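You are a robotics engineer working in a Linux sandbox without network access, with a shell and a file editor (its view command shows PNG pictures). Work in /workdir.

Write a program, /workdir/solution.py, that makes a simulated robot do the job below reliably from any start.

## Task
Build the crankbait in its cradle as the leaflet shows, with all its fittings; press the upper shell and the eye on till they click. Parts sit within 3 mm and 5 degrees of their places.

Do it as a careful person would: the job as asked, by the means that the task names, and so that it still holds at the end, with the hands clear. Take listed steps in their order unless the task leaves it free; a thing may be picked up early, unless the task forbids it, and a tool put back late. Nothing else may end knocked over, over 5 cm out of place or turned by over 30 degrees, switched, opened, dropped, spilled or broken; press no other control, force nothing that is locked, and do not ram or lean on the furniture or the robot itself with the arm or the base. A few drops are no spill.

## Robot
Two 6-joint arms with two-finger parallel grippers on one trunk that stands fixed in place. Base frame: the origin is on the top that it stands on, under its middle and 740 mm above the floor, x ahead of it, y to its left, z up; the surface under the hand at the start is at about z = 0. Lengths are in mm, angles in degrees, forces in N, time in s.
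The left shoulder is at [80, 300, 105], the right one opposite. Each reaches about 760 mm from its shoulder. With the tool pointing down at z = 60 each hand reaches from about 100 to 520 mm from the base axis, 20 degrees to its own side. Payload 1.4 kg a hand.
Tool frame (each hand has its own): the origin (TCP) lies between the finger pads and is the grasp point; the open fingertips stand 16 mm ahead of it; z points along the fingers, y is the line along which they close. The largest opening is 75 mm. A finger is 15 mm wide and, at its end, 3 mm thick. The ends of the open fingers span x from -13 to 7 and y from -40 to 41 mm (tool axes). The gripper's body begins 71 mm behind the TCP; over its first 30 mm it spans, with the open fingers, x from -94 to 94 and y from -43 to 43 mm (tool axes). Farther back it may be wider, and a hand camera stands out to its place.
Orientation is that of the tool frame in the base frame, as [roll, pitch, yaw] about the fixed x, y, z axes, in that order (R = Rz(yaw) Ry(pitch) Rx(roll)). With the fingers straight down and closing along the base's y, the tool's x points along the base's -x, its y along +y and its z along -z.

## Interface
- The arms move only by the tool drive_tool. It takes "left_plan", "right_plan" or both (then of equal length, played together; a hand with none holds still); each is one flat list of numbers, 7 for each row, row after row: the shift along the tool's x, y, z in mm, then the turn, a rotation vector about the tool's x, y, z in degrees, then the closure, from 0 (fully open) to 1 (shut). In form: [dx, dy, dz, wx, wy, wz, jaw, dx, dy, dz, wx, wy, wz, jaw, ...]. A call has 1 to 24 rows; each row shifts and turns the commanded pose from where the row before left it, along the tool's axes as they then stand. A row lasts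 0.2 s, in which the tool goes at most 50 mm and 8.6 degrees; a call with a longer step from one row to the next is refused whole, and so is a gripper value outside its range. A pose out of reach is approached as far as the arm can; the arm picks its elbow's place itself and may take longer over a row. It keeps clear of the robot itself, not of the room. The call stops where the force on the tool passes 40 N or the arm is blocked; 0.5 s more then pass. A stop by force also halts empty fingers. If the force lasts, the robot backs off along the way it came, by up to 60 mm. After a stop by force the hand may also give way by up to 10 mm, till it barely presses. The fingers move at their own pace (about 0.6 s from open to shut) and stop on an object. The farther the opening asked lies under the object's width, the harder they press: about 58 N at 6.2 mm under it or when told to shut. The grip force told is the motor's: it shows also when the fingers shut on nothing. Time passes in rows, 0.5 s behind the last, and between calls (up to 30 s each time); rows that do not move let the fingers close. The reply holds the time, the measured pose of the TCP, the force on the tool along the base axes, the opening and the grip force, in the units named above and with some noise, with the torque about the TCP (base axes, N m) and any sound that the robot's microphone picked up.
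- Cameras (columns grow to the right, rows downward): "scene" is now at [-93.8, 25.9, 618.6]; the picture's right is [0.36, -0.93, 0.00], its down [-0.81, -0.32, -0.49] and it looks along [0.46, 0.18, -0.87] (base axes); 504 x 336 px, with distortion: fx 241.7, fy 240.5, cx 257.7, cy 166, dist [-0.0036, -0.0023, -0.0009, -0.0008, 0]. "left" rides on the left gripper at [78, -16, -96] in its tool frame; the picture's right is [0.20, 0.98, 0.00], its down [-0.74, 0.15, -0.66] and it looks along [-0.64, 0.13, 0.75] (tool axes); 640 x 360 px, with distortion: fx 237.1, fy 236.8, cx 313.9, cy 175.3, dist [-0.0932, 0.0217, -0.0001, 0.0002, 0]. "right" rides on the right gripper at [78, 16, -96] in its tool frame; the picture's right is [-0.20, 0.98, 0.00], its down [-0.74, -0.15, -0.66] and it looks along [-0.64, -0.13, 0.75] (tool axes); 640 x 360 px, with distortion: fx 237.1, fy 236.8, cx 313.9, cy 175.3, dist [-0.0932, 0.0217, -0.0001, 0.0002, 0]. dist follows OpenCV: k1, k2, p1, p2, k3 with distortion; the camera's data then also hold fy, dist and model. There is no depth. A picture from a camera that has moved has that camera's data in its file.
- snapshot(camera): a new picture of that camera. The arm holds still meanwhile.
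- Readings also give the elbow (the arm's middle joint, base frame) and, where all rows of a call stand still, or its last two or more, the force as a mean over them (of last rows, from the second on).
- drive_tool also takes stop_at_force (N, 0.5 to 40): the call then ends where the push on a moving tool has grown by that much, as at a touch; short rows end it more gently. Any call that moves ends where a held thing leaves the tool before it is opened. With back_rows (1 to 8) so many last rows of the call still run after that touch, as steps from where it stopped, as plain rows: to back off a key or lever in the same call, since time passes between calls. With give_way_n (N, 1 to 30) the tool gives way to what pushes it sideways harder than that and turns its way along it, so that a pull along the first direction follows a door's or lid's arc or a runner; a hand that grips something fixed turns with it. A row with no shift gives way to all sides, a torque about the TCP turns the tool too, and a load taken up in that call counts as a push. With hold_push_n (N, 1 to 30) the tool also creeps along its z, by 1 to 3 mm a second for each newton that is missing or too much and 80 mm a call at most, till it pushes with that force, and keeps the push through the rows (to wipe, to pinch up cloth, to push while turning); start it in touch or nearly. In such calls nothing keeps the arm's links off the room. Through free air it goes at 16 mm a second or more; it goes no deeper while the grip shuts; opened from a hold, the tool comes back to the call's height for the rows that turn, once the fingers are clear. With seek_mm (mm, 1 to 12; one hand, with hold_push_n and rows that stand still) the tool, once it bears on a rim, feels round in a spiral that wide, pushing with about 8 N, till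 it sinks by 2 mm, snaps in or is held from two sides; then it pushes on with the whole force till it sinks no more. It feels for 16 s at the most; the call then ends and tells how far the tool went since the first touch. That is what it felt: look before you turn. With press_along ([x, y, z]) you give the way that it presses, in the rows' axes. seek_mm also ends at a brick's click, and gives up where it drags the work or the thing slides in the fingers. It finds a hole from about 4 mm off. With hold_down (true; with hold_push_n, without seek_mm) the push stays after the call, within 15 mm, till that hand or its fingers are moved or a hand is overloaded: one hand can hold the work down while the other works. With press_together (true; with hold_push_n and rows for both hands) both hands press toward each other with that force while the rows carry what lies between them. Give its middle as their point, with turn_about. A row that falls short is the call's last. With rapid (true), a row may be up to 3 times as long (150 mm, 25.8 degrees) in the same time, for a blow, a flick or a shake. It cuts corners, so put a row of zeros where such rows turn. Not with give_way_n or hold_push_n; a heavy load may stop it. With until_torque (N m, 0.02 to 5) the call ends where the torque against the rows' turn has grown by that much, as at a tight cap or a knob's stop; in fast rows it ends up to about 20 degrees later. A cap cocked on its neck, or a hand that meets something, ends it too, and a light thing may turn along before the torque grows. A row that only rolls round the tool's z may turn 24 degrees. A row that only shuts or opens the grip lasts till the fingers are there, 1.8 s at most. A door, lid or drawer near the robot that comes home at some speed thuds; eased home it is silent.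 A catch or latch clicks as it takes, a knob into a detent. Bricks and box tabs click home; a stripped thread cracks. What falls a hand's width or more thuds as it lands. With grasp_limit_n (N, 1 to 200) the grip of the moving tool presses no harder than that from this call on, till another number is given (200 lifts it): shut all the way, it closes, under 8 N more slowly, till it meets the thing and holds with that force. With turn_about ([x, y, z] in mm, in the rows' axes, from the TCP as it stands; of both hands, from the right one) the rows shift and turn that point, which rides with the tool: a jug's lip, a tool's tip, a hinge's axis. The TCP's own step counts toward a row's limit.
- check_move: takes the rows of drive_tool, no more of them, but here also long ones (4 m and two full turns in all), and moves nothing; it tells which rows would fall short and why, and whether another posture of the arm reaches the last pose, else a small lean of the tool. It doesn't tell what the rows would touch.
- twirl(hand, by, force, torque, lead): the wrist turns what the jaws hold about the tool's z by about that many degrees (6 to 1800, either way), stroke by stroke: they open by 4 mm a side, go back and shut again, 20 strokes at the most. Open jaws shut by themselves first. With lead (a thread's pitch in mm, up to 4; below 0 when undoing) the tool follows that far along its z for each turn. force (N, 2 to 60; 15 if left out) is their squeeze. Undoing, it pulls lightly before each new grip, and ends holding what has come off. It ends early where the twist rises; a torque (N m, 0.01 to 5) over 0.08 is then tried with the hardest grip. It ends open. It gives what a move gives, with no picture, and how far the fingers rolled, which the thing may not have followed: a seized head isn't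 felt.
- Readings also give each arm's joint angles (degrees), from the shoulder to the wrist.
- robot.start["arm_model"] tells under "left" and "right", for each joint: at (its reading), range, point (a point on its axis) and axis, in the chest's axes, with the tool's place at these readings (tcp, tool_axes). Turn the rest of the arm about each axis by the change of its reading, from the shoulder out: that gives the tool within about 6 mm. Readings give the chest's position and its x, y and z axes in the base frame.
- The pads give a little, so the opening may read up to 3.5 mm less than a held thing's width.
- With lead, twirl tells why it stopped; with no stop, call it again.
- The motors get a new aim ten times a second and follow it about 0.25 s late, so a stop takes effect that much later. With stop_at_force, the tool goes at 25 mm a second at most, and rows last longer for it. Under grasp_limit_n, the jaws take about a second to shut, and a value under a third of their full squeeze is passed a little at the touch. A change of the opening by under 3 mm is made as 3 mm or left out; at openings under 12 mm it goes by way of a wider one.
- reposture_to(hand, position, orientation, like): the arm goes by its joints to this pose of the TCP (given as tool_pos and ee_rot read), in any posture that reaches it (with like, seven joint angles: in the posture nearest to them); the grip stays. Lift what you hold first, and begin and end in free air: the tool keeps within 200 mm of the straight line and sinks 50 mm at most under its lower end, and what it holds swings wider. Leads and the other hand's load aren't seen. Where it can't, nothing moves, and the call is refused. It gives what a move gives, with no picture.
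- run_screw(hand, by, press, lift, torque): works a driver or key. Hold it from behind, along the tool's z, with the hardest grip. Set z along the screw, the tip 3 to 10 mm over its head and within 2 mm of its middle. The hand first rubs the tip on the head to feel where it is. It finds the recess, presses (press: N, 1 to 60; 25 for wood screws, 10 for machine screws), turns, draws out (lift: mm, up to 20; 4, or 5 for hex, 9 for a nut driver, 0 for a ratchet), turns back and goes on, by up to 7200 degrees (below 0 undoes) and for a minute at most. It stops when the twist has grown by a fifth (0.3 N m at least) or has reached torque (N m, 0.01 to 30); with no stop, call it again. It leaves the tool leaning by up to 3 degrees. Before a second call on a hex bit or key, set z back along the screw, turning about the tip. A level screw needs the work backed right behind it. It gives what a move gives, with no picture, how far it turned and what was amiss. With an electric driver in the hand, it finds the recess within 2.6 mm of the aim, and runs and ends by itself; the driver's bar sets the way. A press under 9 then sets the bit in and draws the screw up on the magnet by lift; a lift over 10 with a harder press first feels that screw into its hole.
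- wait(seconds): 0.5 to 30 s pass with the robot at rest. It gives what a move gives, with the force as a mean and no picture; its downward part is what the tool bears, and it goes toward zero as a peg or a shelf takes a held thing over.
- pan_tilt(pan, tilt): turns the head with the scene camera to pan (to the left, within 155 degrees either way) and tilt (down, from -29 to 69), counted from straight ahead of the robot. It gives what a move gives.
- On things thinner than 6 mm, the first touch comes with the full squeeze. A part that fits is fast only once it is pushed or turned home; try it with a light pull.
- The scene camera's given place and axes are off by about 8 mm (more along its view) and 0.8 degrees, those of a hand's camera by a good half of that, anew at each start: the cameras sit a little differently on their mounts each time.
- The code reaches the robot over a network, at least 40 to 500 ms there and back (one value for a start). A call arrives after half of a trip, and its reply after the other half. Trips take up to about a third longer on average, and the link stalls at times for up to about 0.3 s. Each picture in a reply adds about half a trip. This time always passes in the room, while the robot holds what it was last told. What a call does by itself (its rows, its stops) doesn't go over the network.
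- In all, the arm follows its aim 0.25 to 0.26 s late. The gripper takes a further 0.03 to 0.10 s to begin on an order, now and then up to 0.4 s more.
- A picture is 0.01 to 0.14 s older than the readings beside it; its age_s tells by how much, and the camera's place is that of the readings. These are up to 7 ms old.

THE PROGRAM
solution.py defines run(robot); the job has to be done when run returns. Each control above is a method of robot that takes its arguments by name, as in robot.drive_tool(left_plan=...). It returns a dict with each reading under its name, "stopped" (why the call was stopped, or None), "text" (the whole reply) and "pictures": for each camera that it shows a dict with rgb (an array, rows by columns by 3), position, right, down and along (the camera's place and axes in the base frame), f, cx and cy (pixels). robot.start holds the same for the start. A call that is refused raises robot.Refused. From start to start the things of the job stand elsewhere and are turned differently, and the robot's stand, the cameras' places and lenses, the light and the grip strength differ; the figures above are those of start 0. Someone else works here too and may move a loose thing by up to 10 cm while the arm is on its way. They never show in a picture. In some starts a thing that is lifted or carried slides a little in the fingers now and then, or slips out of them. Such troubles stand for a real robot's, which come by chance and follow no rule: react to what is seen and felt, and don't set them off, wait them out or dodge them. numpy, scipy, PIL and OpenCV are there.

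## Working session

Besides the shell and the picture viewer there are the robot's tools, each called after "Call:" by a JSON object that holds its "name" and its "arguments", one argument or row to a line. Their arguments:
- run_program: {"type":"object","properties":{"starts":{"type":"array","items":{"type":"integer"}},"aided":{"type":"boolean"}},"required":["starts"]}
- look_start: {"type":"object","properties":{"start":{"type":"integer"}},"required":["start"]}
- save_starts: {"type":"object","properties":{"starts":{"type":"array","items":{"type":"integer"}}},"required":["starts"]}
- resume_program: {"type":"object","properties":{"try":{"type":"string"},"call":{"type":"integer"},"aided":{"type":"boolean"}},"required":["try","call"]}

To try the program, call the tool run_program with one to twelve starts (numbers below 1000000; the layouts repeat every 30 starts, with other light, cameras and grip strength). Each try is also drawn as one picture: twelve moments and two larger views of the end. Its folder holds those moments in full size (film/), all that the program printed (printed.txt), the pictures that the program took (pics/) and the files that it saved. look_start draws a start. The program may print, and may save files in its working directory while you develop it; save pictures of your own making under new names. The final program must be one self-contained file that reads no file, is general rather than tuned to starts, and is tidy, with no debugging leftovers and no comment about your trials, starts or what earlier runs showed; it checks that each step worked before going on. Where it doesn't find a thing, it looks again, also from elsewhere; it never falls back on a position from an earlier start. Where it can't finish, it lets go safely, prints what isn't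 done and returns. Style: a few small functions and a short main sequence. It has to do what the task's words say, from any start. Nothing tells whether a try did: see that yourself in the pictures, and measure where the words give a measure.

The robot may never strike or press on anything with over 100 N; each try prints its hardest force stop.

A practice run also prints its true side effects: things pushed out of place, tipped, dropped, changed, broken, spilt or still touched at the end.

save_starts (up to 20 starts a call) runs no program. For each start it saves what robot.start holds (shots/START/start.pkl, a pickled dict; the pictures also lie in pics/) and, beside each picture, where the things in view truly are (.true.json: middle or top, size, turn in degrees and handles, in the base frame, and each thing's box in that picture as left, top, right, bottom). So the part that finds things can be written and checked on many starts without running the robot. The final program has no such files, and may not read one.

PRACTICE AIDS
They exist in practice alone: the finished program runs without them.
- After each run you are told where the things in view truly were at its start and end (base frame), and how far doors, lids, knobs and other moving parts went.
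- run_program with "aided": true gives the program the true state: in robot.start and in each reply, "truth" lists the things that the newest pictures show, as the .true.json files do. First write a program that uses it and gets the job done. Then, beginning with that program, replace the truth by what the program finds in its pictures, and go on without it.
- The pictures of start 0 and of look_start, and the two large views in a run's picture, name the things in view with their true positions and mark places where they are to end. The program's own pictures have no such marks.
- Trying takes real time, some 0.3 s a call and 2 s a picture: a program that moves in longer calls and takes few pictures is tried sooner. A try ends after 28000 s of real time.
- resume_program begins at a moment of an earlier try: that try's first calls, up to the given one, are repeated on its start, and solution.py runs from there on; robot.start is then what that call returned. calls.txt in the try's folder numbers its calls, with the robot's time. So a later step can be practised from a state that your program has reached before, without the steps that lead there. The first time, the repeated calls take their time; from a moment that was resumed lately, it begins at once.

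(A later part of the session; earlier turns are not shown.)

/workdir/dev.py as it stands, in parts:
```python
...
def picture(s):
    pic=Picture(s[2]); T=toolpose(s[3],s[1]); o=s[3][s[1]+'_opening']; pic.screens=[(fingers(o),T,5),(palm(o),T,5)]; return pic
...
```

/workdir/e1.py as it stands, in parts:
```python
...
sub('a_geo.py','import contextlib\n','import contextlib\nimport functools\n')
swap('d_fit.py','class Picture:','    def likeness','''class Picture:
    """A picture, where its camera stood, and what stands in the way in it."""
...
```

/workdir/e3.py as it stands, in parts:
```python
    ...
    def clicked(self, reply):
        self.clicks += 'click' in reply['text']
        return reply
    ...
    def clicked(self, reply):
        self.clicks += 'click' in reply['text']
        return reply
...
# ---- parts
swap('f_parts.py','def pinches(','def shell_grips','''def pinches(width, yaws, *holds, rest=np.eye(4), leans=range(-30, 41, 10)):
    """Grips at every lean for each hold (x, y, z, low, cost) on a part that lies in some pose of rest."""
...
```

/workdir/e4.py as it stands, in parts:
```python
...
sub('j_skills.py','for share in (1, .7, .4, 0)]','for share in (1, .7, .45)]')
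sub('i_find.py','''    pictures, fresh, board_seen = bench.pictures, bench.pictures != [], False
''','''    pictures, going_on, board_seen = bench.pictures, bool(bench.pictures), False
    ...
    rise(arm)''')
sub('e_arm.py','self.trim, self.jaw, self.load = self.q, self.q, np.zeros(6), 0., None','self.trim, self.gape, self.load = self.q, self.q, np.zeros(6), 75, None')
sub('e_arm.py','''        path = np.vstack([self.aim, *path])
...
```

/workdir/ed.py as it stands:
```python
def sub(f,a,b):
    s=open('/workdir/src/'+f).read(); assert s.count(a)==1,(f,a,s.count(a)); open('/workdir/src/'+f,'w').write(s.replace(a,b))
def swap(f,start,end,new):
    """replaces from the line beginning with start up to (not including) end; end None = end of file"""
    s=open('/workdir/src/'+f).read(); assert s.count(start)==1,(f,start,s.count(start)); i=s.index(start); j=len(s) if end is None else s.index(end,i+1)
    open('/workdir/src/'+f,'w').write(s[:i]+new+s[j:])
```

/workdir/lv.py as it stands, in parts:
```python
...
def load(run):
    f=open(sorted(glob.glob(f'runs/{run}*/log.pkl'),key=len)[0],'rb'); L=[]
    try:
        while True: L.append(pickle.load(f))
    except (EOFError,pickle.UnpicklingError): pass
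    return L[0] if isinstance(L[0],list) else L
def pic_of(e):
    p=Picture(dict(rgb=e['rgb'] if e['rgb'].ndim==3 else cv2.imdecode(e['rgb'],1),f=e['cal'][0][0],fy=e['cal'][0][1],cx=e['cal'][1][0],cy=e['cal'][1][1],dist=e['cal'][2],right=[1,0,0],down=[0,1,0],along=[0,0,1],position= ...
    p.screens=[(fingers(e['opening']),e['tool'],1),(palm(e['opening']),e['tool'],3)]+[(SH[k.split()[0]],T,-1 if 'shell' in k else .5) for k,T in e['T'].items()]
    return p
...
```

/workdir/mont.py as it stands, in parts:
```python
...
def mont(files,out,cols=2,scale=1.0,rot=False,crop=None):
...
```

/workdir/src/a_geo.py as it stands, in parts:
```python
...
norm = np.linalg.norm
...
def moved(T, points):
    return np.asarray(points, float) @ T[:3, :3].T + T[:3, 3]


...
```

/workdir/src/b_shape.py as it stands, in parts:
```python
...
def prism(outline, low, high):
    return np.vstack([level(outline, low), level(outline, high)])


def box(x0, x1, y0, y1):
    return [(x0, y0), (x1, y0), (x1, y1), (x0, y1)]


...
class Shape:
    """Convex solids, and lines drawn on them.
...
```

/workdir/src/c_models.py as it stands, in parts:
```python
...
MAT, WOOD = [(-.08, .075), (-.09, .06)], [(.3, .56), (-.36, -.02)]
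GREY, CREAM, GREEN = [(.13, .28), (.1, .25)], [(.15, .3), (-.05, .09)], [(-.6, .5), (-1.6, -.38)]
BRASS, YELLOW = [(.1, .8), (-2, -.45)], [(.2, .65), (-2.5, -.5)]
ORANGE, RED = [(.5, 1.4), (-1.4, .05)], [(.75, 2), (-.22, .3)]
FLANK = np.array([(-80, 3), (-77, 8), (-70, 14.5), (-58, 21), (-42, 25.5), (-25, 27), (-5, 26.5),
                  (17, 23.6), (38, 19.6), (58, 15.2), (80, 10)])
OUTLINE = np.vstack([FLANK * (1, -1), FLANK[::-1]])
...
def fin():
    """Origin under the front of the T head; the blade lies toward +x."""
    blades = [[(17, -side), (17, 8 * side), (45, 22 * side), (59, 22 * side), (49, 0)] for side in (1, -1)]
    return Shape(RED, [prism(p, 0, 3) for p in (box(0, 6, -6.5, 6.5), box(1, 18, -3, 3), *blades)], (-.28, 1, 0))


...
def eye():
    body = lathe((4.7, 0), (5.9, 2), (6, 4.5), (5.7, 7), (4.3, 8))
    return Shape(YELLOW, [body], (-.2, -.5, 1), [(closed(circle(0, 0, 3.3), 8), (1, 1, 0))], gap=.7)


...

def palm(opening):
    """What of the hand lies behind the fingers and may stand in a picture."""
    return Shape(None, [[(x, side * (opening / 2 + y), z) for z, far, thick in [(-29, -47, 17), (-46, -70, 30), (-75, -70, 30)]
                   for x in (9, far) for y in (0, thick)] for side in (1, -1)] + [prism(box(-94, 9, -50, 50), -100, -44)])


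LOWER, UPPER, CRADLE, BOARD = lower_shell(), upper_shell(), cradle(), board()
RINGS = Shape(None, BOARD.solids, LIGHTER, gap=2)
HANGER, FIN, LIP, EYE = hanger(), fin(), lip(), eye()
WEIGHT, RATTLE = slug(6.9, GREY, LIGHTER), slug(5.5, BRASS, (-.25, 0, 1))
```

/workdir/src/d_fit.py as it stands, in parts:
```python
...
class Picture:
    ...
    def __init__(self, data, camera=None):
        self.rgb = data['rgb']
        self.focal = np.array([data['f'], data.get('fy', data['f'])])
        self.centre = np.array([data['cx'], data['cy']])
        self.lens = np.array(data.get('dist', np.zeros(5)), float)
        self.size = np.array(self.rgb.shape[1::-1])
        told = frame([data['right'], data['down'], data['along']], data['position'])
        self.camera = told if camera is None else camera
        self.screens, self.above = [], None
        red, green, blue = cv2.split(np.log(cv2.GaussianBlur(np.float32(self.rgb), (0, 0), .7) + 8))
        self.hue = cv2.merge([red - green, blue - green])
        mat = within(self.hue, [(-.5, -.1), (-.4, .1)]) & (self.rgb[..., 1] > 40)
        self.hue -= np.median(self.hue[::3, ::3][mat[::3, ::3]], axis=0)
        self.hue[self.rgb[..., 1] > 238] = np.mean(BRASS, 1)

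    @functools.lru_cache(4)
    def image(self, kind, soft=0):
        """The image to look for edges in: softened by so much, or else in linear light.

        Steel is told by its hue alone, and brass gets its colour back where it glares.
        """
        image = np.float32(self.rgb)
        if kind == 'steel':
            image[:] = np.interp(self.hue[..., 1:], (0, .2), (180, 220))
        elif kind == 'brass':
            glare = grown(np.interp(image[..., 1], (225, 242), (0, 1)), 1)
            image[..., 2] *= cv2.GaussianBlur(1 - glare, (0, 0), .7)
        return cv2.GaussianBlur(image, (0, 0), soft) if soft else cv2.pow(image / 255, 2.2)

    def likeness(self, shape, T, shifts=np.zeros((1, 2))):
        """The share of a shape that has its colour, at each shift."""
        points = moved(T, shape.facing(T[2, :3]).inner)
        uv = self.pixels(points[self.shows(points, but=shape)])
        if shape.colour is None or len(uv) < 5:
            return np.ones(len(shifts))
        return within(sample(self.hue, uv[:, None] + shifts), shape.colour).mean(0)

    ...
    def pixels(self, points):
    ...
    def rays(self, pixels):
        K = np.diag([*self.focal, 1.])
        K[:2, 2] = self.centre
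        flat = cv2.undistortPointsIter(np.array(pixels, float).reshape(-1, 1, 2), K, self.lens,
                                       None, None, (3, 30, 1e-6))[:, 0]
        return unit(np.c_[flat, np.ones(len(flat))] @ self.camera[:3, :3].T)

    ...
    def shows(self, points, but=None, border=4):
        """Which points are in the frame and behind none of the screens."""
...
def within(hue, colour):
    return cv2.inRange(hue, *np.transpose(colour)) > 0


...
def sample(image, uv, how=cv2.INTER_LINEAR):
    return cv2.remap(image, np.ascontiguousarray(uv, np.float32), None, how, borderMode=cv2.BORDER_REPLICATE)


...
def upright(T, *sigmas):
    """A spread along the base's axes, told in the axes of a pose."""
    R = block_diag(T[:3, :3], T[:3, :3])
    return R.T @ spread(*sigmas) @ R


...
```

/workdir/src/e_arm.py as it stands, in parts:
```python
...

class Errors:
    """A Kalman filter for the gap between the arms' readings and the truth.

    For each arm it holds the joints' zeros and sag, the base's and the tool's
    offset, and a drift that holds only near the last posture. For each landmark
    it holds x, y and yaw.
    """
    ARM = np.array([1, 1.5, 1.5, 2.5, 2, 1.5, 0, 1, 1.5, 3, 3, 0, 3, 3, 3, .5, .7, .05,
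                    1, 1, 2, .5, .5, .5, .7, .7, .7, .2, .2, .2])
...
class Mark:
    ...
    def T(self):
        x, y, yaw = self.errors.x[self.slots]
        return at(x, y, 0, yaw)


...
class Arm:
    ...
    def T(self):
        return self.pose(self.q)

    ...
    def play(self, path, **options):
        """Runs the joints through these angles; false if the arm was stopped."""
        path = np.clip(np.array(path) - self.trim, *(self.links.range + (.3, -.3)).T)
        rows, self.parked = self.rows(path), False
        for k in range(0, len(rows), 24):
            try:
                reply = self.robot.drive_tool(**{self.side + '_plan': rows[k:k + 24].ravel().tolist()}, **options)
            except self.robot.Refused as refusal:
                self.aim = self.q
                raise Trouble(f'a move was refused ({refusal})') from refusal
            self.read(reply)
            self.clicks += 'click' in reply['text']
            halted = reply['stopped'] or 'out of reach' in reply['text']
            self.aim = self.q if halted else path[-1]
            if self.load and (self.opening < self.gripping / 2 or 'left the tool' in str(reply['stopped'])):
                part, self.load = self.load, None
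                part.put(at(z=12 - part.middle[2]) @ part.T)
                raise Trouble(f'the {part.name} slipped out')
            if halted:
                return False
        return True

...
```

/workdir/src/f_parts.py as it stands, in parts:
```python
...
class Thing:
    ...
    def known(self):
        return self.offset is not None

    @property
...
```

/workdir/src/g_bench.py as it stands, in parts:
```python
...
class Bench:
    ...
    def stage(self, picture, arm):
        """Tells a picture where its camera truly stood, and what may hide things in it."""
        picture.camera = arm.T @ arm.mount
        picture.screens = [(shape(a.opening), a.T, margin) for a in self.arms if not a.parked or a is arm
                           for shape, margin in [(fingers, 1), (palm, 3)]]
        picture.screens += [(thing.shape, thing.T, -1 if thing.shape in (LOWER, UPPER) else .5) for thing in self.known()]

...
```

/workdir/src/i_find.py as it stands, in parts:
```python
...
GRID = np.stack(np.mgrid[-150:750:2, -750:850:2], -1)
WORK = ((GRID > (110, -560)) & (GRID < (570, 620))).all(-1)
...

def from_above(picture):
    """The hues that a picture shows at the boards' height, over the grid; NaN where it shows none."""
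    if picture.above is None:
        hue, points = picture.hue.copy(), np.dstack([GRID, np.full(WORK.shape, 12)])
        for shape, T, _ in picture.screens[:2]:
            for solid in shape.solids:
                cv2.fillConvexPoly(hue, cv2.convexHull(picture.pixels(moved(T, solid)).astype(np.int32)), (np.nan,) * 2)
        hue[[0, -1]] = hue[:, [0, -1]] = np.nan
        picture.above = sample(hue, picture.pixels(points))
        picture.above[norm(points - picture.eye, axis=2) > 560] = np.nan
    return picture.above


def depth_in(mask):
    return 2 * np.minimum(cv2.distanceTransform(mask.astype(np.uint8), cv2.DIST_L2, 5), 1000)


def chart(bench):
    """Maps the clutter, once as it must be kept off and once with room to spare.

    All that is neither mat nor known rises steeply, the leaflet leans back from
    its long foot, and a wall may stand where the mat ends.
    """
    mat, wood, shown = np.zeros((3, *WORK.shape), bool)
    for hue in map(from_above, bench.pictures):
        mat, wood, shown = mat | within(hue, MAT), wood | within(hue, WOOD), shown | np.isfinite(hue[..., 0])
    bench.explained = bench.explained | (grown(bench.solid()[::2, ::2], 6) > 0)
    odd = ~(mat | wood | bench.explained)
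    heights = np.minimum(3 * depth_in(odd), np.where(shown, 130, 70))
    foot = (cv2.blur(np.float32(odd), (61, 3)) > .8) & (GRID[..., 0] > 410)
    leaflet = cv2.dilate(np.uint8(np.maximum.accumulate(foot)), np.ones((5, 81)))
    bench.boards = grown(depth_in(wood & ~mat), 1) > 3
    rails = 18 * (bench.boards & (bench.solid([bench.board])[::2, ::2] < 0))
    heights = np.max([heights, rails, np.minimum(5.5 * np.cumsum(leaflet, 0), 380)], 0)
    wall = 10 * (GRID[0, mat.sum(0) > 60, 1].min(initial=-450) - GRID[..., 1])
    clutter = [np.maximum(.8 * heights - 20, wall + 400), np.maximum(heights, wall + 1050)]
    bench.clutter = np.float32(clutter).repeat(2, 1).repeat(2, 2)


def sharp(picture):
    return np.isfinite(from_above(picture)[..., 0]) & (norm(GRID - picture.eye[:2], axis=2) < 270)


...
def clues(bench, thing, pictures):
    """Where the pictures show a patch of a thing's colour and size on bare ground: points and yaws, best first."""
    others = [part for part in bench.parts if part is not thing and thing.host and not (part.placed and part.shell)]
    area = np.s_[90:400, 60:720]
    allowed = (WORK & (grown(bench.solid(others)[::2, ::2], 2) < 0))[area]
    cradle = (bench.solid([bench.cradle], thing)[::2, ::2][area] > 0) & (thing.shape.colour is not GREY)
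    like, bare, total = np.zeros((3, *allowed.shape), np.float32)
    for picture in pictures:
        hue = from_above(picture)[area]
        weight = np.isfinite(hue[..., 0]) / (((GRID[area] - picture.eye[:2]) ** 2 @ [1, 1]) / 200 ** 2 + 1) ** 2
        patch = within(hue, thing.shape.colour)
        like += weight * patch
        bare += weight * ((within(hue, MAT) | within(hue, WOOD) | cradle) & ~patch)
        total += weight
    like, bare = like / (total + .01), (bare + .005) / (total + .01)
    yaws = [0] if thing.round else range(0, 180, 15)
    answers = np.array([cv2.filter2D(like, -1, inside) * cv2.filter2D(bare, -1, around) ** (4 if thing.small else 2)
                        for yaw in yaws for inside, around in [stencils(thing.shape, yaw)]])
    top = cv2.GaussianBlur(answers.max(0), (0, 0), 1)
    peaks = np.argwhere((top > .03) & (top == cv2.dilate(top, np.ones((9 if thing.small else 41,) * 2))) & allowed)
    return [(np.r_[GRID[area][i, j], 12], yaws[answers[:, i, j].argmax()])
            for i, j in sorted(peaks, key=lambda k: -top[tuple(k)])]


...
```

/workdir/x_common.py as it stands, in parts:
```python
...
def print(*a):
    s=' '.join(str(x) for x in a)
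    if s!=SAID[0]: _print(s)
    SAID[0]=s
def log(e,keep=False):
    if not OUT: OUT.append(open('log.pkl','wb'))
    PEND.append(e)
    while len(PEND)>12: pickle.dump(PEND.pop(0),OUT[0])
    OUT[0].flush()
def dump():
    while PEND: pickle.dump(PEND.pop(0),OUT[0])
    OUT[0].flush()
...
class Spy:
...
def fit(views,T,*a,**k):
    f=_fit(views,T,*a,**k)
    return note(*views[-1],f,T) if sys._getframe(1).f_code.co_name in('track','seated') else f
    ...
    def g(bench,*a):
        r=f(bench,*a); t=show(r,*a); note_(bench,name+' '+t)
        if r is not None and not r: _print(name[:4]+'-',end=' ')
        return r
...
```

View /workdir/v/a.png

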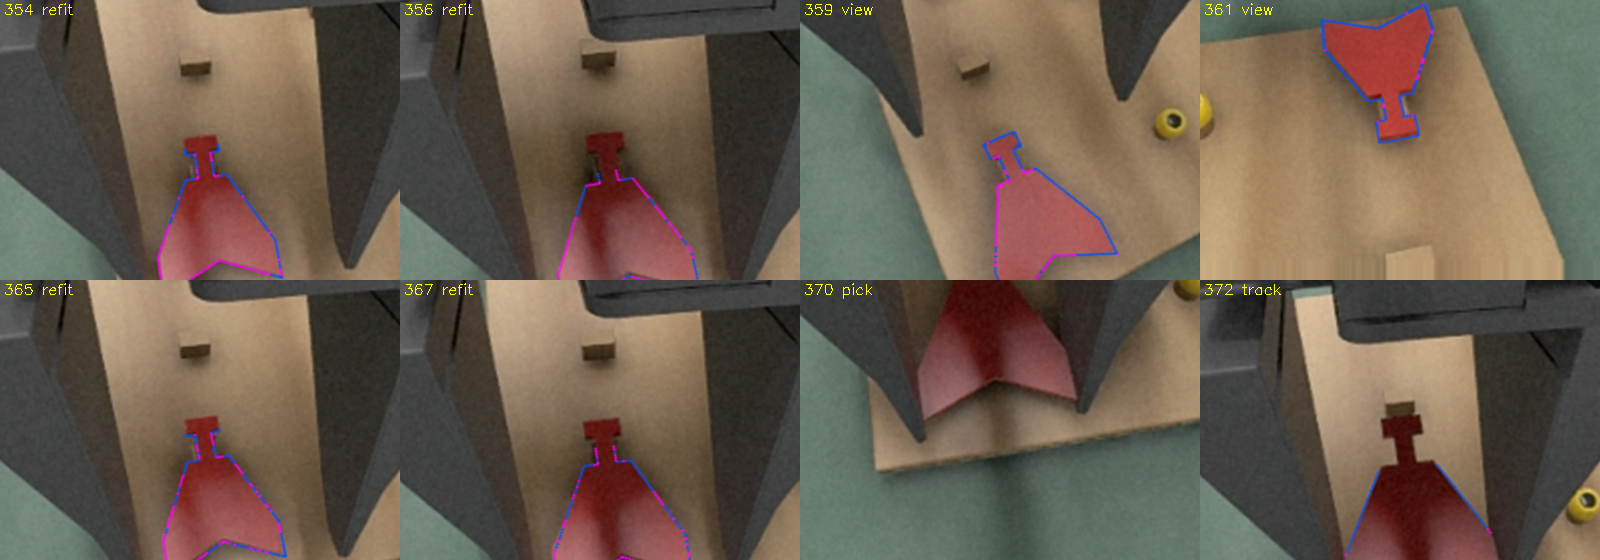

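```bash
cd /workdir && cat > m11.py <<'E'
from lv import *
L=load('021_start17'); ims=[]
for e in L:
    if e['kind']=='look' and e['n'] in (367,372,343,443):
        p=pic_of(e); p.screens=p.screens[:2]
        uv=np.mgrid[0:640,0:360].reshape(2,-1).T.astype(float); pts=p.eye+p.rays(uv)*170
        m=p.shows(pts,border=-1).reshape(640,360).T.astype(np.uint8)
        im=np.ascontiguousarray((255*(p.rgb/255)**.6).astype(np.uint8)[...,::-1]); cs,_=cv2.findContours(m,cv2.RETR_LIST,cv2.CHAIN_APPROX_NONE); cv2.drawContours(im,cs,-1,(0,255,255),1)
        ims.append(np.ascontiguousarray(im[::-1,::-1]))
mont(ims,'v/a.png',2)
E
python3 m11.py
```

```text
(no output)
```

View /workdir/v/a.png

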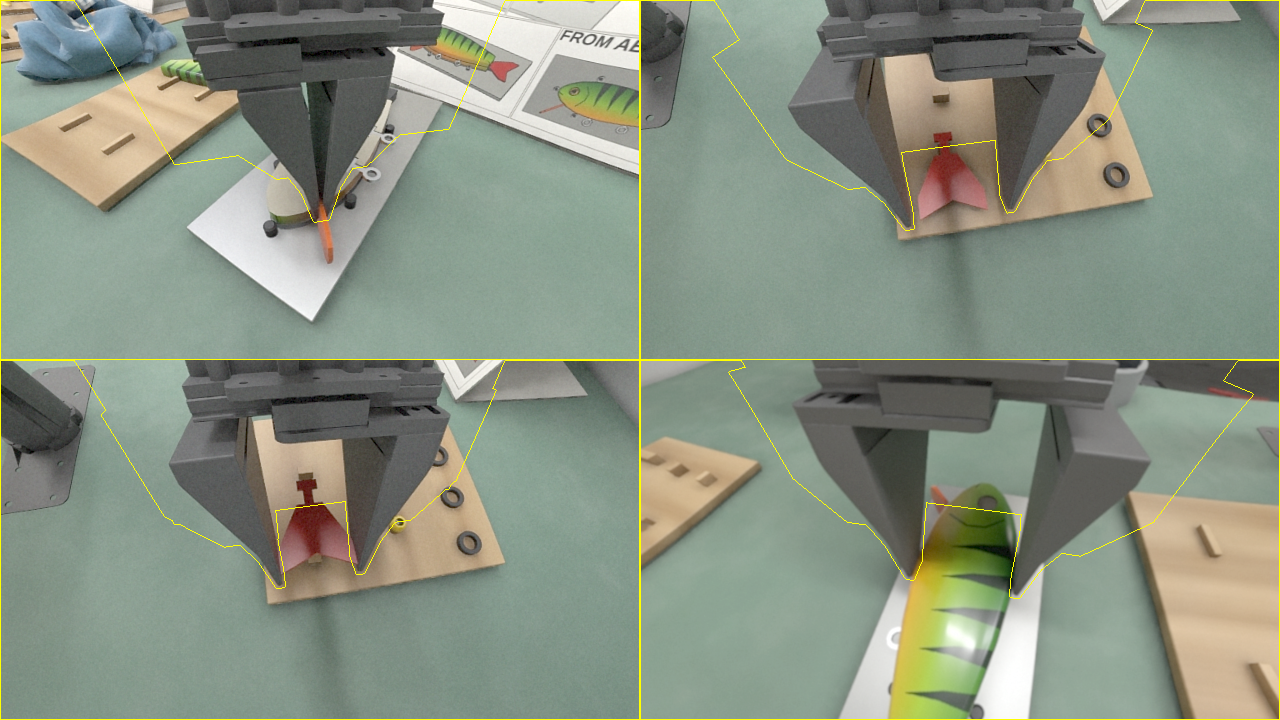

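```bash
cd /workdir && cat > m12.py <<'E'
from lv import *
def palm2(opening):
    cuts=[(-29, 6.5, -47, 16), (-47, 6.5, -60, 23.5), (-62, -6, -60, 23.5)]
    return Shape(None, [[(x, side * (opening / 2 + y), z) for z, near, far, thick in cuts
                   for x,y in ((near,1.5),(near,thick),(far,3),(far,8))] for side in (1, -1)] + [prism(box(-94, -8, -50, 50), -130, -62)])
L=load('021_start17'); ims=[]
for e in L:
    if e['kind']=='look' and e['n'] in (367,372,343,443,14,20):
        p=pic_of(e); p.screens=[p.screens[0],(palm2(e['opening']),e['tool'],float(sys.argv[1]))]
        uv=np.mgrid[0:640,0:360].reshape(2,-1).T.astype(float); pts=p.eye+p.rays(uv)*270
        m=p.shows(pts,border=-1).reshape(640,360).T.astype(np.uint8)
        im=np.ascontiguousarray((255*(p.rgb/255)**.6).astype(np.uint8)[...,::-1]); cs,_=cv2.findContours(m,cv2.RETR_LIST,cv2.CHAIN_APPROX_NONE); cv2.drawContours(im,cs,-1,(0,255,255),1)
        ims.append(np.ascontiguousarray(im[::-1,::-1]))
mont(ims,'v/a.png',2)
E
python3 m12.py 0
```

```text
(no output)
```

View /workdir/v/a.png

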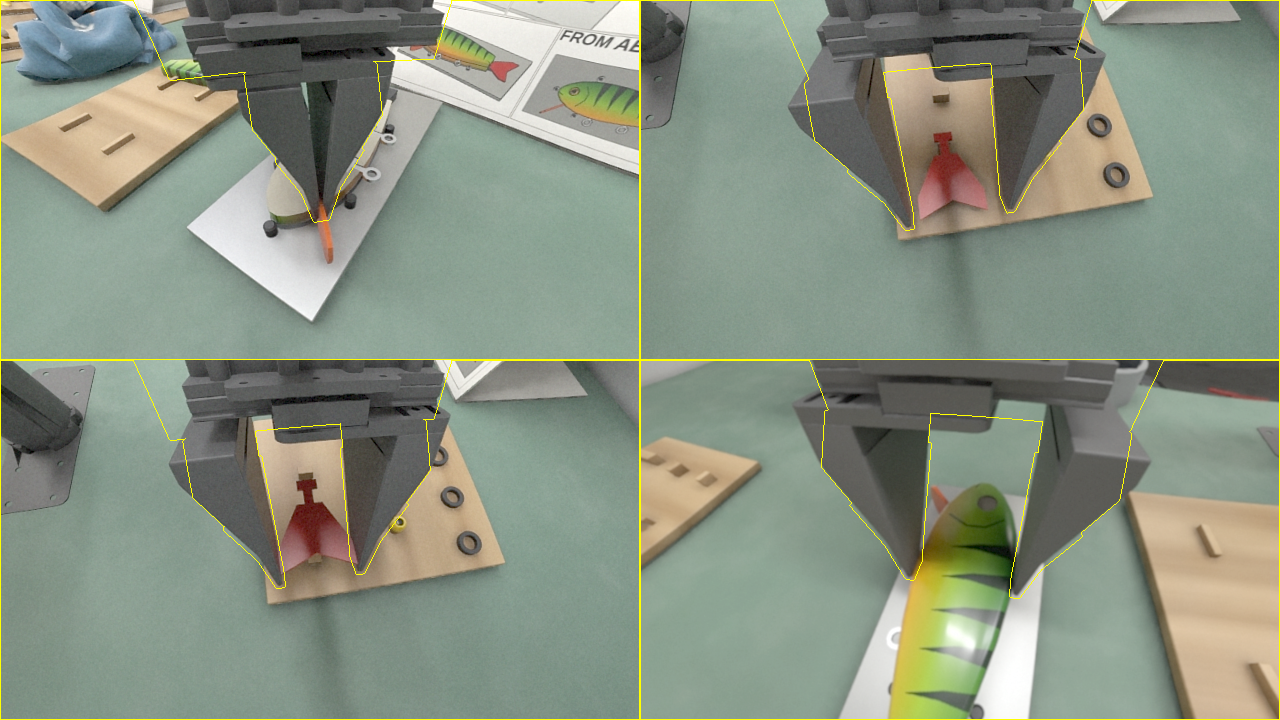

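```bash
cd /workdir && cat ed.py && python3 - <<'E'
from ed import *
swap('src/c_models.py','def palm(opening):','LOWER, UPPER, CRADLE','''def palm(opening):
    """What of the hand lies behind the fingertips and may stand in a picture."""
    cuts = [(-29, 7, -47, 16.5), (-55, 7, -60, 28), (-75, -4, -60, 28)]
    roots = [[(x, side * (opening / 2 + y), z) for z, near, far, thick in cuts
              for x, y in [(near, 0), (near, thick), (far, 1), (far, 8)]] for side in (1, -1)]
    return Shape(None, [*roots, prism(box(-94, -6, -50, 50), -130, -59)])


''')
sub('src/g_bench.py',"""        picture.screens = [(shape(a.opening), a.T, margin) for a in self.arms if not a.parked or a is arm
                           for shape, margin in [(fingers, 1), (palm, 3)]]
""","""        picture.screens = [(shape(arm.opening), arm.T, 1) for shape in (fingers, palm)]
""")
sub('lv.py',"(palm(e['opening']),e['tool'],3)","(palm(e['opening']),e['tool'],1)")
E
sed -i 's/palm2(e/palm(e/' m12.py; python3 m12.py 1
```

```text
def sub(f,a,b):
    s=open('/workdir/src/'+f).read(); assert s.count(a)==1,(f,a,s.count(a)); open('/workdir/src/'+f,'w').write(s.replace(a,b))
def swap(f,start,end,new):
    """replaces from the line beginning with start up to (not including) end; end None = end of file"""
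    s=open('/workdir/src/'+f).read(); assert s.count(start)==1,(f,start,s.count(start)); i=s.index(start); j=len(s) if end is None else s.index(end,i+1)
    open('/workdir/src/'+f,'w').write(s[:i]+new+s[j:])Traceback (most recent call last):
  File "<stdin>", line 2, in <module>
  File "/workdir/ed.py", line 5, in swap
    s=open('/workdir/src/'+f).read(); assert s.count(start)==1,(f,start,s.count(start)); i=s.index(start); j=len(s) if end is None else s.index(end,i+1)
      ~~~~^^^^^^^^^^^^^^^^^^^
FileNotFoundError: [Errno 2] No such file or directory: '/workdir/src/src/c_models.py'
```

View /workdir/v/a.png

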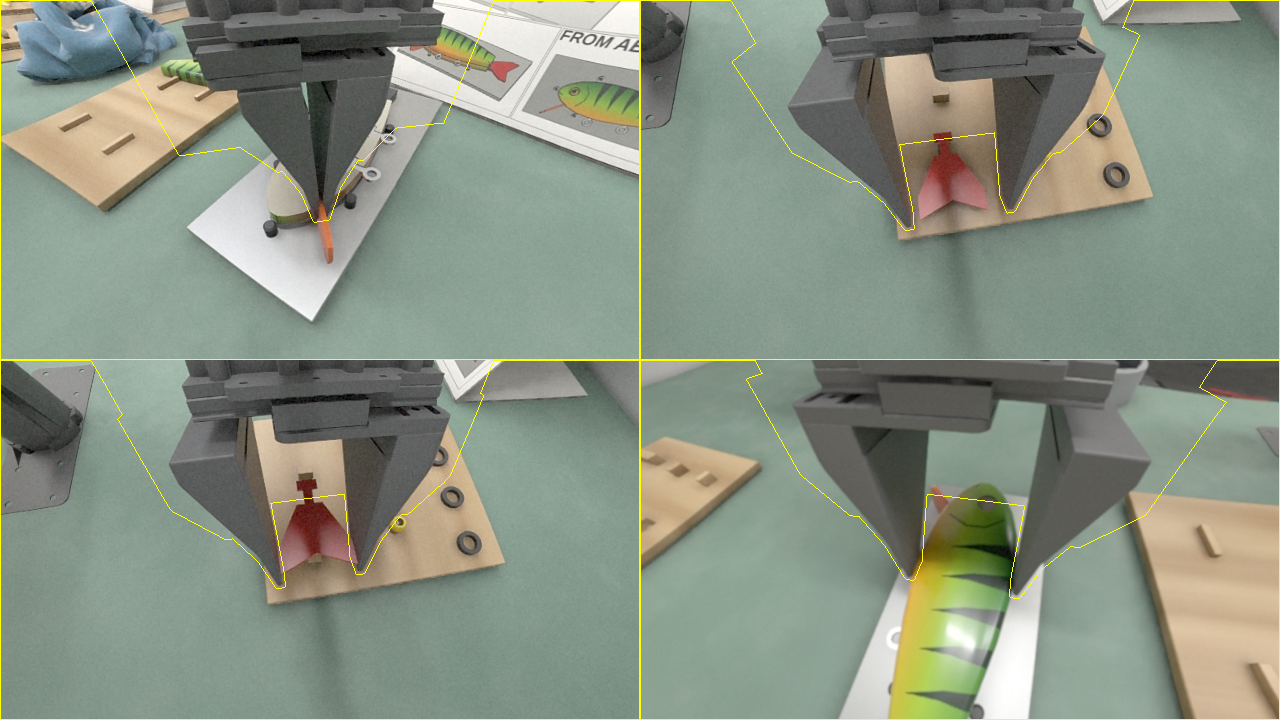

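```bash
cd /workdir && python3 - <<'E'
from ed import *
swap('c_models.py','def palm(opening):','LOWER, UPPER, CRADLE','''def palm(opening):
    """What of the hand lies behind the fingertips and may stand in a picture."""
    cuts = [(-29, 7, -47, 16.5), (-55, 7, -60, 28), (-75, -4, -60, 28)]
    roots = [[(x, side * (opening / 2 + y), z) for z, near, far, thick in cuts
              for x, y in [(near, 0), (near, thick), (far, 1), (far, 8)]] for side in (1, -1)]
    return Shape(None, [*roots, prism(box(-94, -6, -50, 50), -130, -59)])


''')
sub('g_bench.py',"""        picture.screens = [(shape(a.opening), a.T, margin) for a in self.arms if not a.parked or a is arm
                           for shape, margin in [(fingers, 1), (palm, 3)]]
""","""        picture.screens = [(shape(arm.opening), arm.T, 1) for shape in (fingers, palm)]
""")
sub('../lv.py',"(palm(e['opening']),e['tool'],3)","(palm(e['opening']),e['tool'],1)")
# memory
sub('d_fit.py','''        self.screens, self.above = [], None
        red, green, blue = cv2.split(np.log(cv2.GaussianBlur(np.float32(self.rgb), (0, 0), .7) + 8))
        self.hue = cv2.merge([red - green, blue - green])
        mat = within(self.hue, [(-.5, -.1), (-.4, .1)]) & (self.rgb[..., 1] > 40)
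        self.hue -= np.median(self.hue[::3, ::3][mat[::3, ::3]], axis=0)
        self.hue[self.rgb[..., 1] > 238] = np.mean(BRASS, 1)

''','''        self.screens, self.above = [], None

    @functools.lru_cache(2)
    def hues(self):
        """Each pixel's colour, counted from the mat's; what glares passes for brass."""
        red, green, blue = cv2.split(np.log(cv2.GaussianBlur(np.float32(self.rgb), (0, 0), .7) + 8))
        hue = cv2.merge([red - green, blue - green])
        mat = within(hue, [(-.5, -.1), (-.4, .1)]) & (self.rgb[..., 1] > 40)
        hue -= np.median(hue[::3, ::3][mat[::3, ::3]], axis=0)
        hue[self.rgb[..., 1] > 238] = np.mean(BRASS, 1)
        return hue

''')
sub('d_fit.py','np.interp(self.hue[..., 1:]','np.interp(self.hues()[..., 1:]')
sub('d_fit.py','within(sample(self.hue, uv','within(sample(self.hues(), uv')
sub('c_models.py','''ORANGE, RED = [(.5, 1.4), (-1.4, .05)], [(.75, 2), (-.22, .3)]
''','''ORANGE, RED = [(.5, 1.4), (-1.4, .05)], [(.75, 2), (-.22, .3)]
COLOURS = [[(-9., 9.), (-9., 9.)], MAT, WOOD, GREY, CREAM, GREEN, BRASS, YELLOW, ORANGE, RED]
''')
swap('i_find.py','def from_above(picture):','def depth_in','''def from_above(picture, colour=COLOURS[0]):
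    """Where on the grid, at the boards' height, a picture shows a colour or anything at all."""
    if picture.above is None:
        hue, points = picture.hues().copy(), np.dstack([GRID, np.full(WORK.shape, 12)])
        for shape, T, _ in picture.screens[:2]:
            for solid in shape.solids:
                cv2.fillConvexPoly(hue, cv2.convexHull(picture.pixels(moved(T, solid)).astype(np.int32)), (np.nan,) * 2)
        hue[[0, -1]] = hue[:, [0, -1]] = np.nan
        hue = np.nan_to_num(sample(hue, np.array([picture.pixels(row) for row in points])), nan=99)
        near = norm(points - picture.eye, axis=2) < 560
        picture.above = [np.packbits(near & within(hue, each), 1) for each in COLOURS]
    return np.unpackbits(picture.above[COLOURS.index(colour)], 1) > 0


''')
sub('i_find.py','''    mat, wood, shown = np.zeros((3, *WORK.shape), bool)
    for hue in map(from_above, bench.pictures):
        mat, wood, shown = mat | within(hue, MAT), wood | within(hue, WOOD), shown | np.isfinite(hue[..., 0])
''','''    shown, mat, wood = masks = np.zeros((3, *WORK.shape), bool)
    for picture in bench.pictures:
        masks |= [from_above(picture, colour) for colour in COLOURS[:3]]
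''')
sub('i_find.py','np.isfinite(from_above(picture)[..., 0]) & (norm','from_above(picture) & (norm')
sub('i_find.py','''        hue = from_above(picture)[area]
        weight = np.isfinite(hue[..., 0]) / (((GRID[area] - picture.eye[:2]) ** 2 @ [1, 1]) / 200 ** 2 + 1) ** 2
        patch = within(hue, thing.shape.colour)
        like += weight * patch
        bare += weight * ((within(hue, MAT) | within(hue, WOOD) | cradle) & ~patch)
''','''        shown, mat, wood, patch = (from_above(picture, colour)[area] for colour in (*COLOURS[:3], thing.shape.colour))
        weight = shown / (((GRID[area] - picture.eye[:2]) ** 2 @ [1, 1]) / 200 ** 2 + 1) ** 2
        like += weight * patch
        bare += weight * ((mat | wood | cradle) & ~patch)
''')
sub('e_arm.py',"""            self.clicks += 'click' in reply['text']
            halted""","""            self.clicks += clicked(reply)
            halted""")
sub('e_arm.py',"""        self.clicks += 'click' in reply['text']
        picture""","""        self.clicks += clicked(reply)
        picture""")
sub('e_arm.py','''class Errors:''','''def clicked(reply):
    return any(sound in reply['text'].partition('heard')[2] for sound in ('click', 'snap'))


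class Errors:''')
sub('f_parts.py','''        return self.offset is not None
''','''        return self.offset is not None and getattr(self.anchor, 'known', True)
''')
E
python3 m12.py 1; grep -n "\.hue\b" src/*.py *.py | head -5; timeout 550 python3 rp.py 021_start17 70 2>&1 | head -20
```

```text
dv.py:8:        h=p.hue; p.rgb=np.dstack([np.clip((h[...,0]+.1)/.6,0,1)*255,within(h,GREY if name=='ballast' else BRASS)*200,np.clip((h[...,1]+.2)/.45,0,1)*255]).astype(np.float32)
dv.py:10:        h=p.hue; p.rgb=np.dstack([np.clip((h[...,1]+.2)/.45,0,1)*255]*3).astype(np.float32)
e1.py:16:        self.hue = cv2.merge([red - green, blue - green])
e1.py:17:        mat = within(self.hue, [(-.5, -.1), (-.4, .1)]) & (self.rgb[..., 1] > 40)
e1.py:18:        self.hue -= np.median(self.hue[::3, ::3][mat[::3, ::3]], axis=0)
0 ['110', '110'] cpu 2 ['play', 'set_jaws', 'calibrate', 'run', 'runcall']
6 ['136', '136'] cpu 3 ['play', 'set_jaws', 'calibrate', 'run', 'runcall']
12 ['205', '205'] cpu 4 ['play', 'swing', 'park', 'travel', 'view']
17 ['215', '215'] cpu 7 ['play', 'swing', 'travel', 'view', 'survey']
22 ['226', '226'] cpu 9 ['play', 'swing', 'travel', 'view', 'landmark']
at 51 wanted drive_tool
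rss ['232', '173']
        1    0.000   17.915 <string>:83(run)
        1    0.002   16.061 i_find.py:288(get_bearings)
       18    0.104    7.304 h_plan.py:145(view)
        1    0.002    7.011 i_find.py:254(find_cradle)
       22    0.001    5.898 d_fit.py:208(locate)
        4    0.001    5.367 i_find.py:238(landmark)
       42    0.125    5.015 d_fit.py:159(fit)
       12    0.070    4.959 i_find.py:56(survey)
        1    0.000    3.669 i_find.py:273(take_stock)
       17    0.001    2.972 g_bench.py:93(look)
        7    0.001    2.741 i_find.py:123(match)
      306    0.044    2.709 d_fit.py:86(edges)
       13    0.001    2.612 g_bench.py:77(sight)
```

View /workdir/v/a.png

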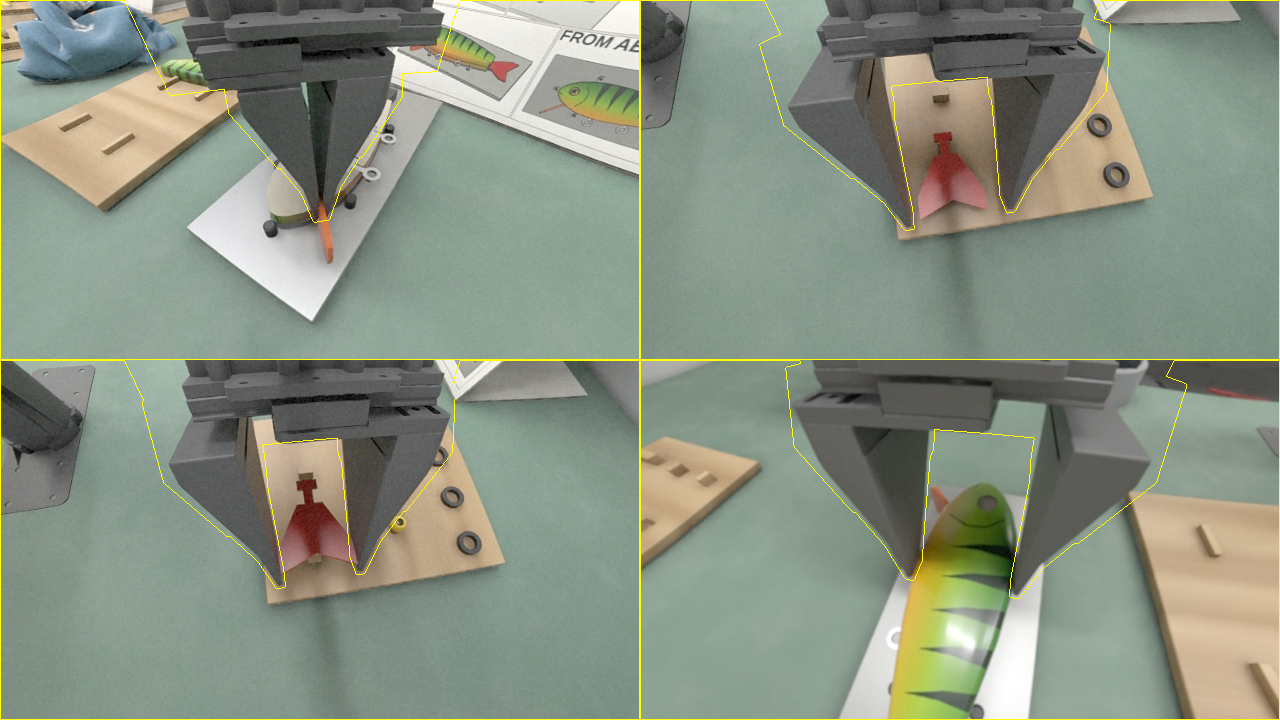

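```bash
cd /workdir && cat > q8.py <<'E'
from lv import *
D=[]
for r in sorted(glob.glob('runs/019_*')+glob.glob('runs/021_*')):
    try: L=load(r[5:])
    except Exception: continue
    for e in L:
        if e['kind']=='look' and e['tag']=='fin' and e['fits'] and 'fin' in e['T']:
            f=[f for f in e['fits'] if f[0]==['FIN']]
            if f: D.append((r[5:],e,max(f,key=lambda f:f[2])))
pickle.dump(D,open('fin.pkl','wb')); print(len(D))
E
python3 q8.py; cat > q9.py <<'E'
from lv import *
D=pickle.load(open('fin.pkl','rb'))
for tint,bleed in [((-.28,1,0),.15),((-.28,1,0),.4),((-.6,1,0),.15),((-.6,1,0),.4),((-.8,1,-.1),.3),((-.3,1,-.4),.3),((0,1,-.3),.3)]:
    FIN.tint,FIN.bleed=tint,bleed; S=[]
    for r,e,f in D:
        p=pic_of(e); g=fit([(p,FIN)],f[1],upright(f[1],2,2,1,2,2,3),(3,2,1.5)); S.append(g.score)
    print(tint,bleed,(100*np.array(S)).astype(int),'%.2f'%np.mean(S))
print([(r[-2:],e['n']) for r,e,f in D])
E
python3 q9.py
```

```text
58
(-0.28, 1, 0) 0.15 [90 89 89 91 89 86 85 81 85 97 95 90 86 89 72 72 72 84 72 87 86 86 88 88 75 66 89 80 45 51 44 54 55 74 78 52 64 60 48 70 93 66 54 89 82 84 73 98 91 89 92 83 76
 80 80 78 85 92] 0.79
(-0.28, 1, 0) 0.4 [90 89 89 91 88 86 85 81 85 97 95 90 87 89 72 72 73 83 71 87 86 85 88 89 75 66 89 80 44 52 45 57 60 73 83 51 65 60 48 69 93 67 54 89 83 84 73 98 91 90 92 83 77
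 80 80 78 84 93] 0.79
(-0.6, 1, 0) 0.15 [95 89 94 96 89 88 87 88 86 96 98 97 94 91 76 78 79 88 78 86 89 87 89 91 93 86 87 83 50 57 47 60 57 80 86 60 67 79 75 92 96 89 82 93 93 95 87 99 99 99 94 85 81
 81 83 80 86 94] 0.85
(-0.6, 1, 0) 0.4 [95 89 94 96 89 88 87 87 86 96 98 97 94 91 76 78 79 83 79 86 89 85 90 91 93 86 87 81 46 57 45 62 59 80 88 60 69 80 75 92 96 89 82 93 93 94 87 98 99 99 95 85 81
 82 84 80 86 94] 0.85
(-0.8, 1, -0.1) 0.3 [95 90 96 98 91 91 91 89 89 95 98 98 98 91 81 83 82 79 84 83 85 85 92 89 96 88 48 66 56 67 52 71 67 82 87 73 75 95 88 96 96 93 87 85 97 97 98 96 97 90 96 90 87
 87 87 77 89 95] 0.87
(-0.3, 1, -0.4) 0.3 [93 88 92 94 88 86 85 84 86 96 98 94 90 88 72 74 73 85 74 87 87 87 89 90 86 69 79 79 45 47 40 45 50 70 74 48 62 68 54 82 94 78 62 88 88 86 80 98 97 97 93 84 78
 80 81 77 85 93] 0.80
(0, 1, -0.3) 0.3 [79 78 81 87 85 81 78 81 85 96 89 85 81 87 67 67 69 70 69 83 82 76 88 87 58 47 88 76 40 47 42 47 50 65 69 47 62 40 32 52 78 48 36 86 46 52 39 94 70 72 84 80 74
 79 77 66 84 90] 0.70
[('17', 484), ('17', 487), ('17', 492), ('17', 494), ('17', 497), ('17', 499), ('17', 501), ('17', 504), ('17', 508), ('17', 510), ('21', 415), ('21', 419), ('21', 426), ('21', 428), ('21', 431), ('21', 433), ('21', 435), ('21', 442), ('21', 445), ('21', 447), ('21', 449), ('21', 452), ('21', 456), ('21', 458), ('t7', 366), ('t7', 369), ('t7', 375), ('t7', 377), ('t7', 381), ('t7', 385), ('t7', 389), ('t7', 392), ('t7', 395), ('t7', 398), ('t7', 402), ('t7', 410), ('t7', 413), ('17', 354), ('17', 356), ('17', 359), ('17', 361), ('17', 365), ('17', 367), ('17', 372), ('17', 375), ('17', 377), ('17', 383), ('17', 385), ('17', 388), ('17', 390), ('17', 397), ('17', 399), ('17', 401), ('17', 403), ('17', 405), ('17', 407), ('17', 414), ('17', 416)]
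```

```bash
cd /workdir && python3 - <<'E'
from ed import *
sub('c_models.py','(-.28, 1, 0))','(-.7, 1, 0))')
E
python3 lv.py 019_start7 366 413 vp | cut -c1-170 | head -30
```

```text
#366 fin refit1384<pick r tip [ 237.  -193.1   58.1] o56.0 F0.4 b fit [ 261.5 -145.2   22. ] y-122.0 t0.0 s0.76 n212 true [242, -167, 23] y-122 t0
#369 fin refit1384<pick r tip [ 231.  -194.9   39.9] o56.0 F0.2 b fit [ 261.8 -145.1   22. ] y-122.2 t0.0 s0.60 n169 true [242, -167, 23] y-122 t0
#373 fin pick1449<advance r tip [ 230.5 -195.3   22.1] o43.2 F0.1 b 
#375 fin track1399<pick r tip [ 231.2 -195.    57.8] o43.2 F0.4 b fit [ 262.6 -144.8   58.1] y-122.2 t0.4 s0.82 n102 true [242, -167, 59] y-122 t0
#377 fin track1399<insert r tip [400.2 182.5  61.4] o43.2 F-0.9 c fit [341.1 182.8  62.1] y-0.4 t1.1 s0.84 n102 true [363, 187, 63] y0 t1
#381 fin track1399<watch r tip [397.9 180.   29.3] o43.2 F0.6  fit [339.9 178.7  38.1] y1.3 t9.5 s0.61 n100 true [359, 185, 31] y0 t2
#385 fin track1399<watch r tip [396.2 180.8  27.7] o43.2 F0.5  fit [337.6 180.1  33.7] y0.6 t6.9 s0.58 n99 true [358, 186, 29] y0 t2
#389 fin track1399<watch r tip [395.2 182.9  31. ] o43.2 F-1.2 c fit [337.4 181.4  40.7] y1.5 t11.1 s0.62 n100 true [357, 188, 33] y0 t2
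#392 fin track1399<watch r tip [396.7 183.2  22.8] o43.2 F2.1  fit [337.7 183.5  27.5] y-0.3 t6.6 s0.65 n99 true [359, 188, 24] y0 t2
#395 fin track1399<insert r tip [396.8 177.2  39.5] o43.2 F1.0 c fit [337.6 177.4  42.9] y-0.4 t5.3 s0.61 n99 true [359, 182, 41] y0 t2
#398 fin track1399<watch r tip [395.6 180.8  38.1] o43.2 F-0.5  fit [337.1 180.4  28.4] y0.2 t11.1 s0.93 n101 true [357, 185, 34] y1 t11
#402 fin track1399<watch r tip [397.5 181.1  41.2] o43.2 F0.5  fit [339.3 180.5  30.3] y0.4 t11.9 s0.96 n101 true [360, 185, 36] y1 t12
#406 fin hook_in1494<hook_in r tip [398.1 180.8  35.7] o43.2 F0.6  
#408 fin hook_in1496<hook_in r tip [395.4 184.   36.8] o43.2 F-0.6  
#410 fin track1399<watch r tip [397.6 180.7  24.1] o43.2 F-0.2  fit [338.4 180.8  26.9] y-0.3 t4.7 s0.69 n100 true [359, 186, 25] y0 t1
#413 fin track1399<insert r tip [396.2 177.9  43.8] o43.2 F-0.9  fit [336.8 178.1  46.1] y-0.3 t4.9 s0.70 n98 true [359, 182, 44] y0 t1
```

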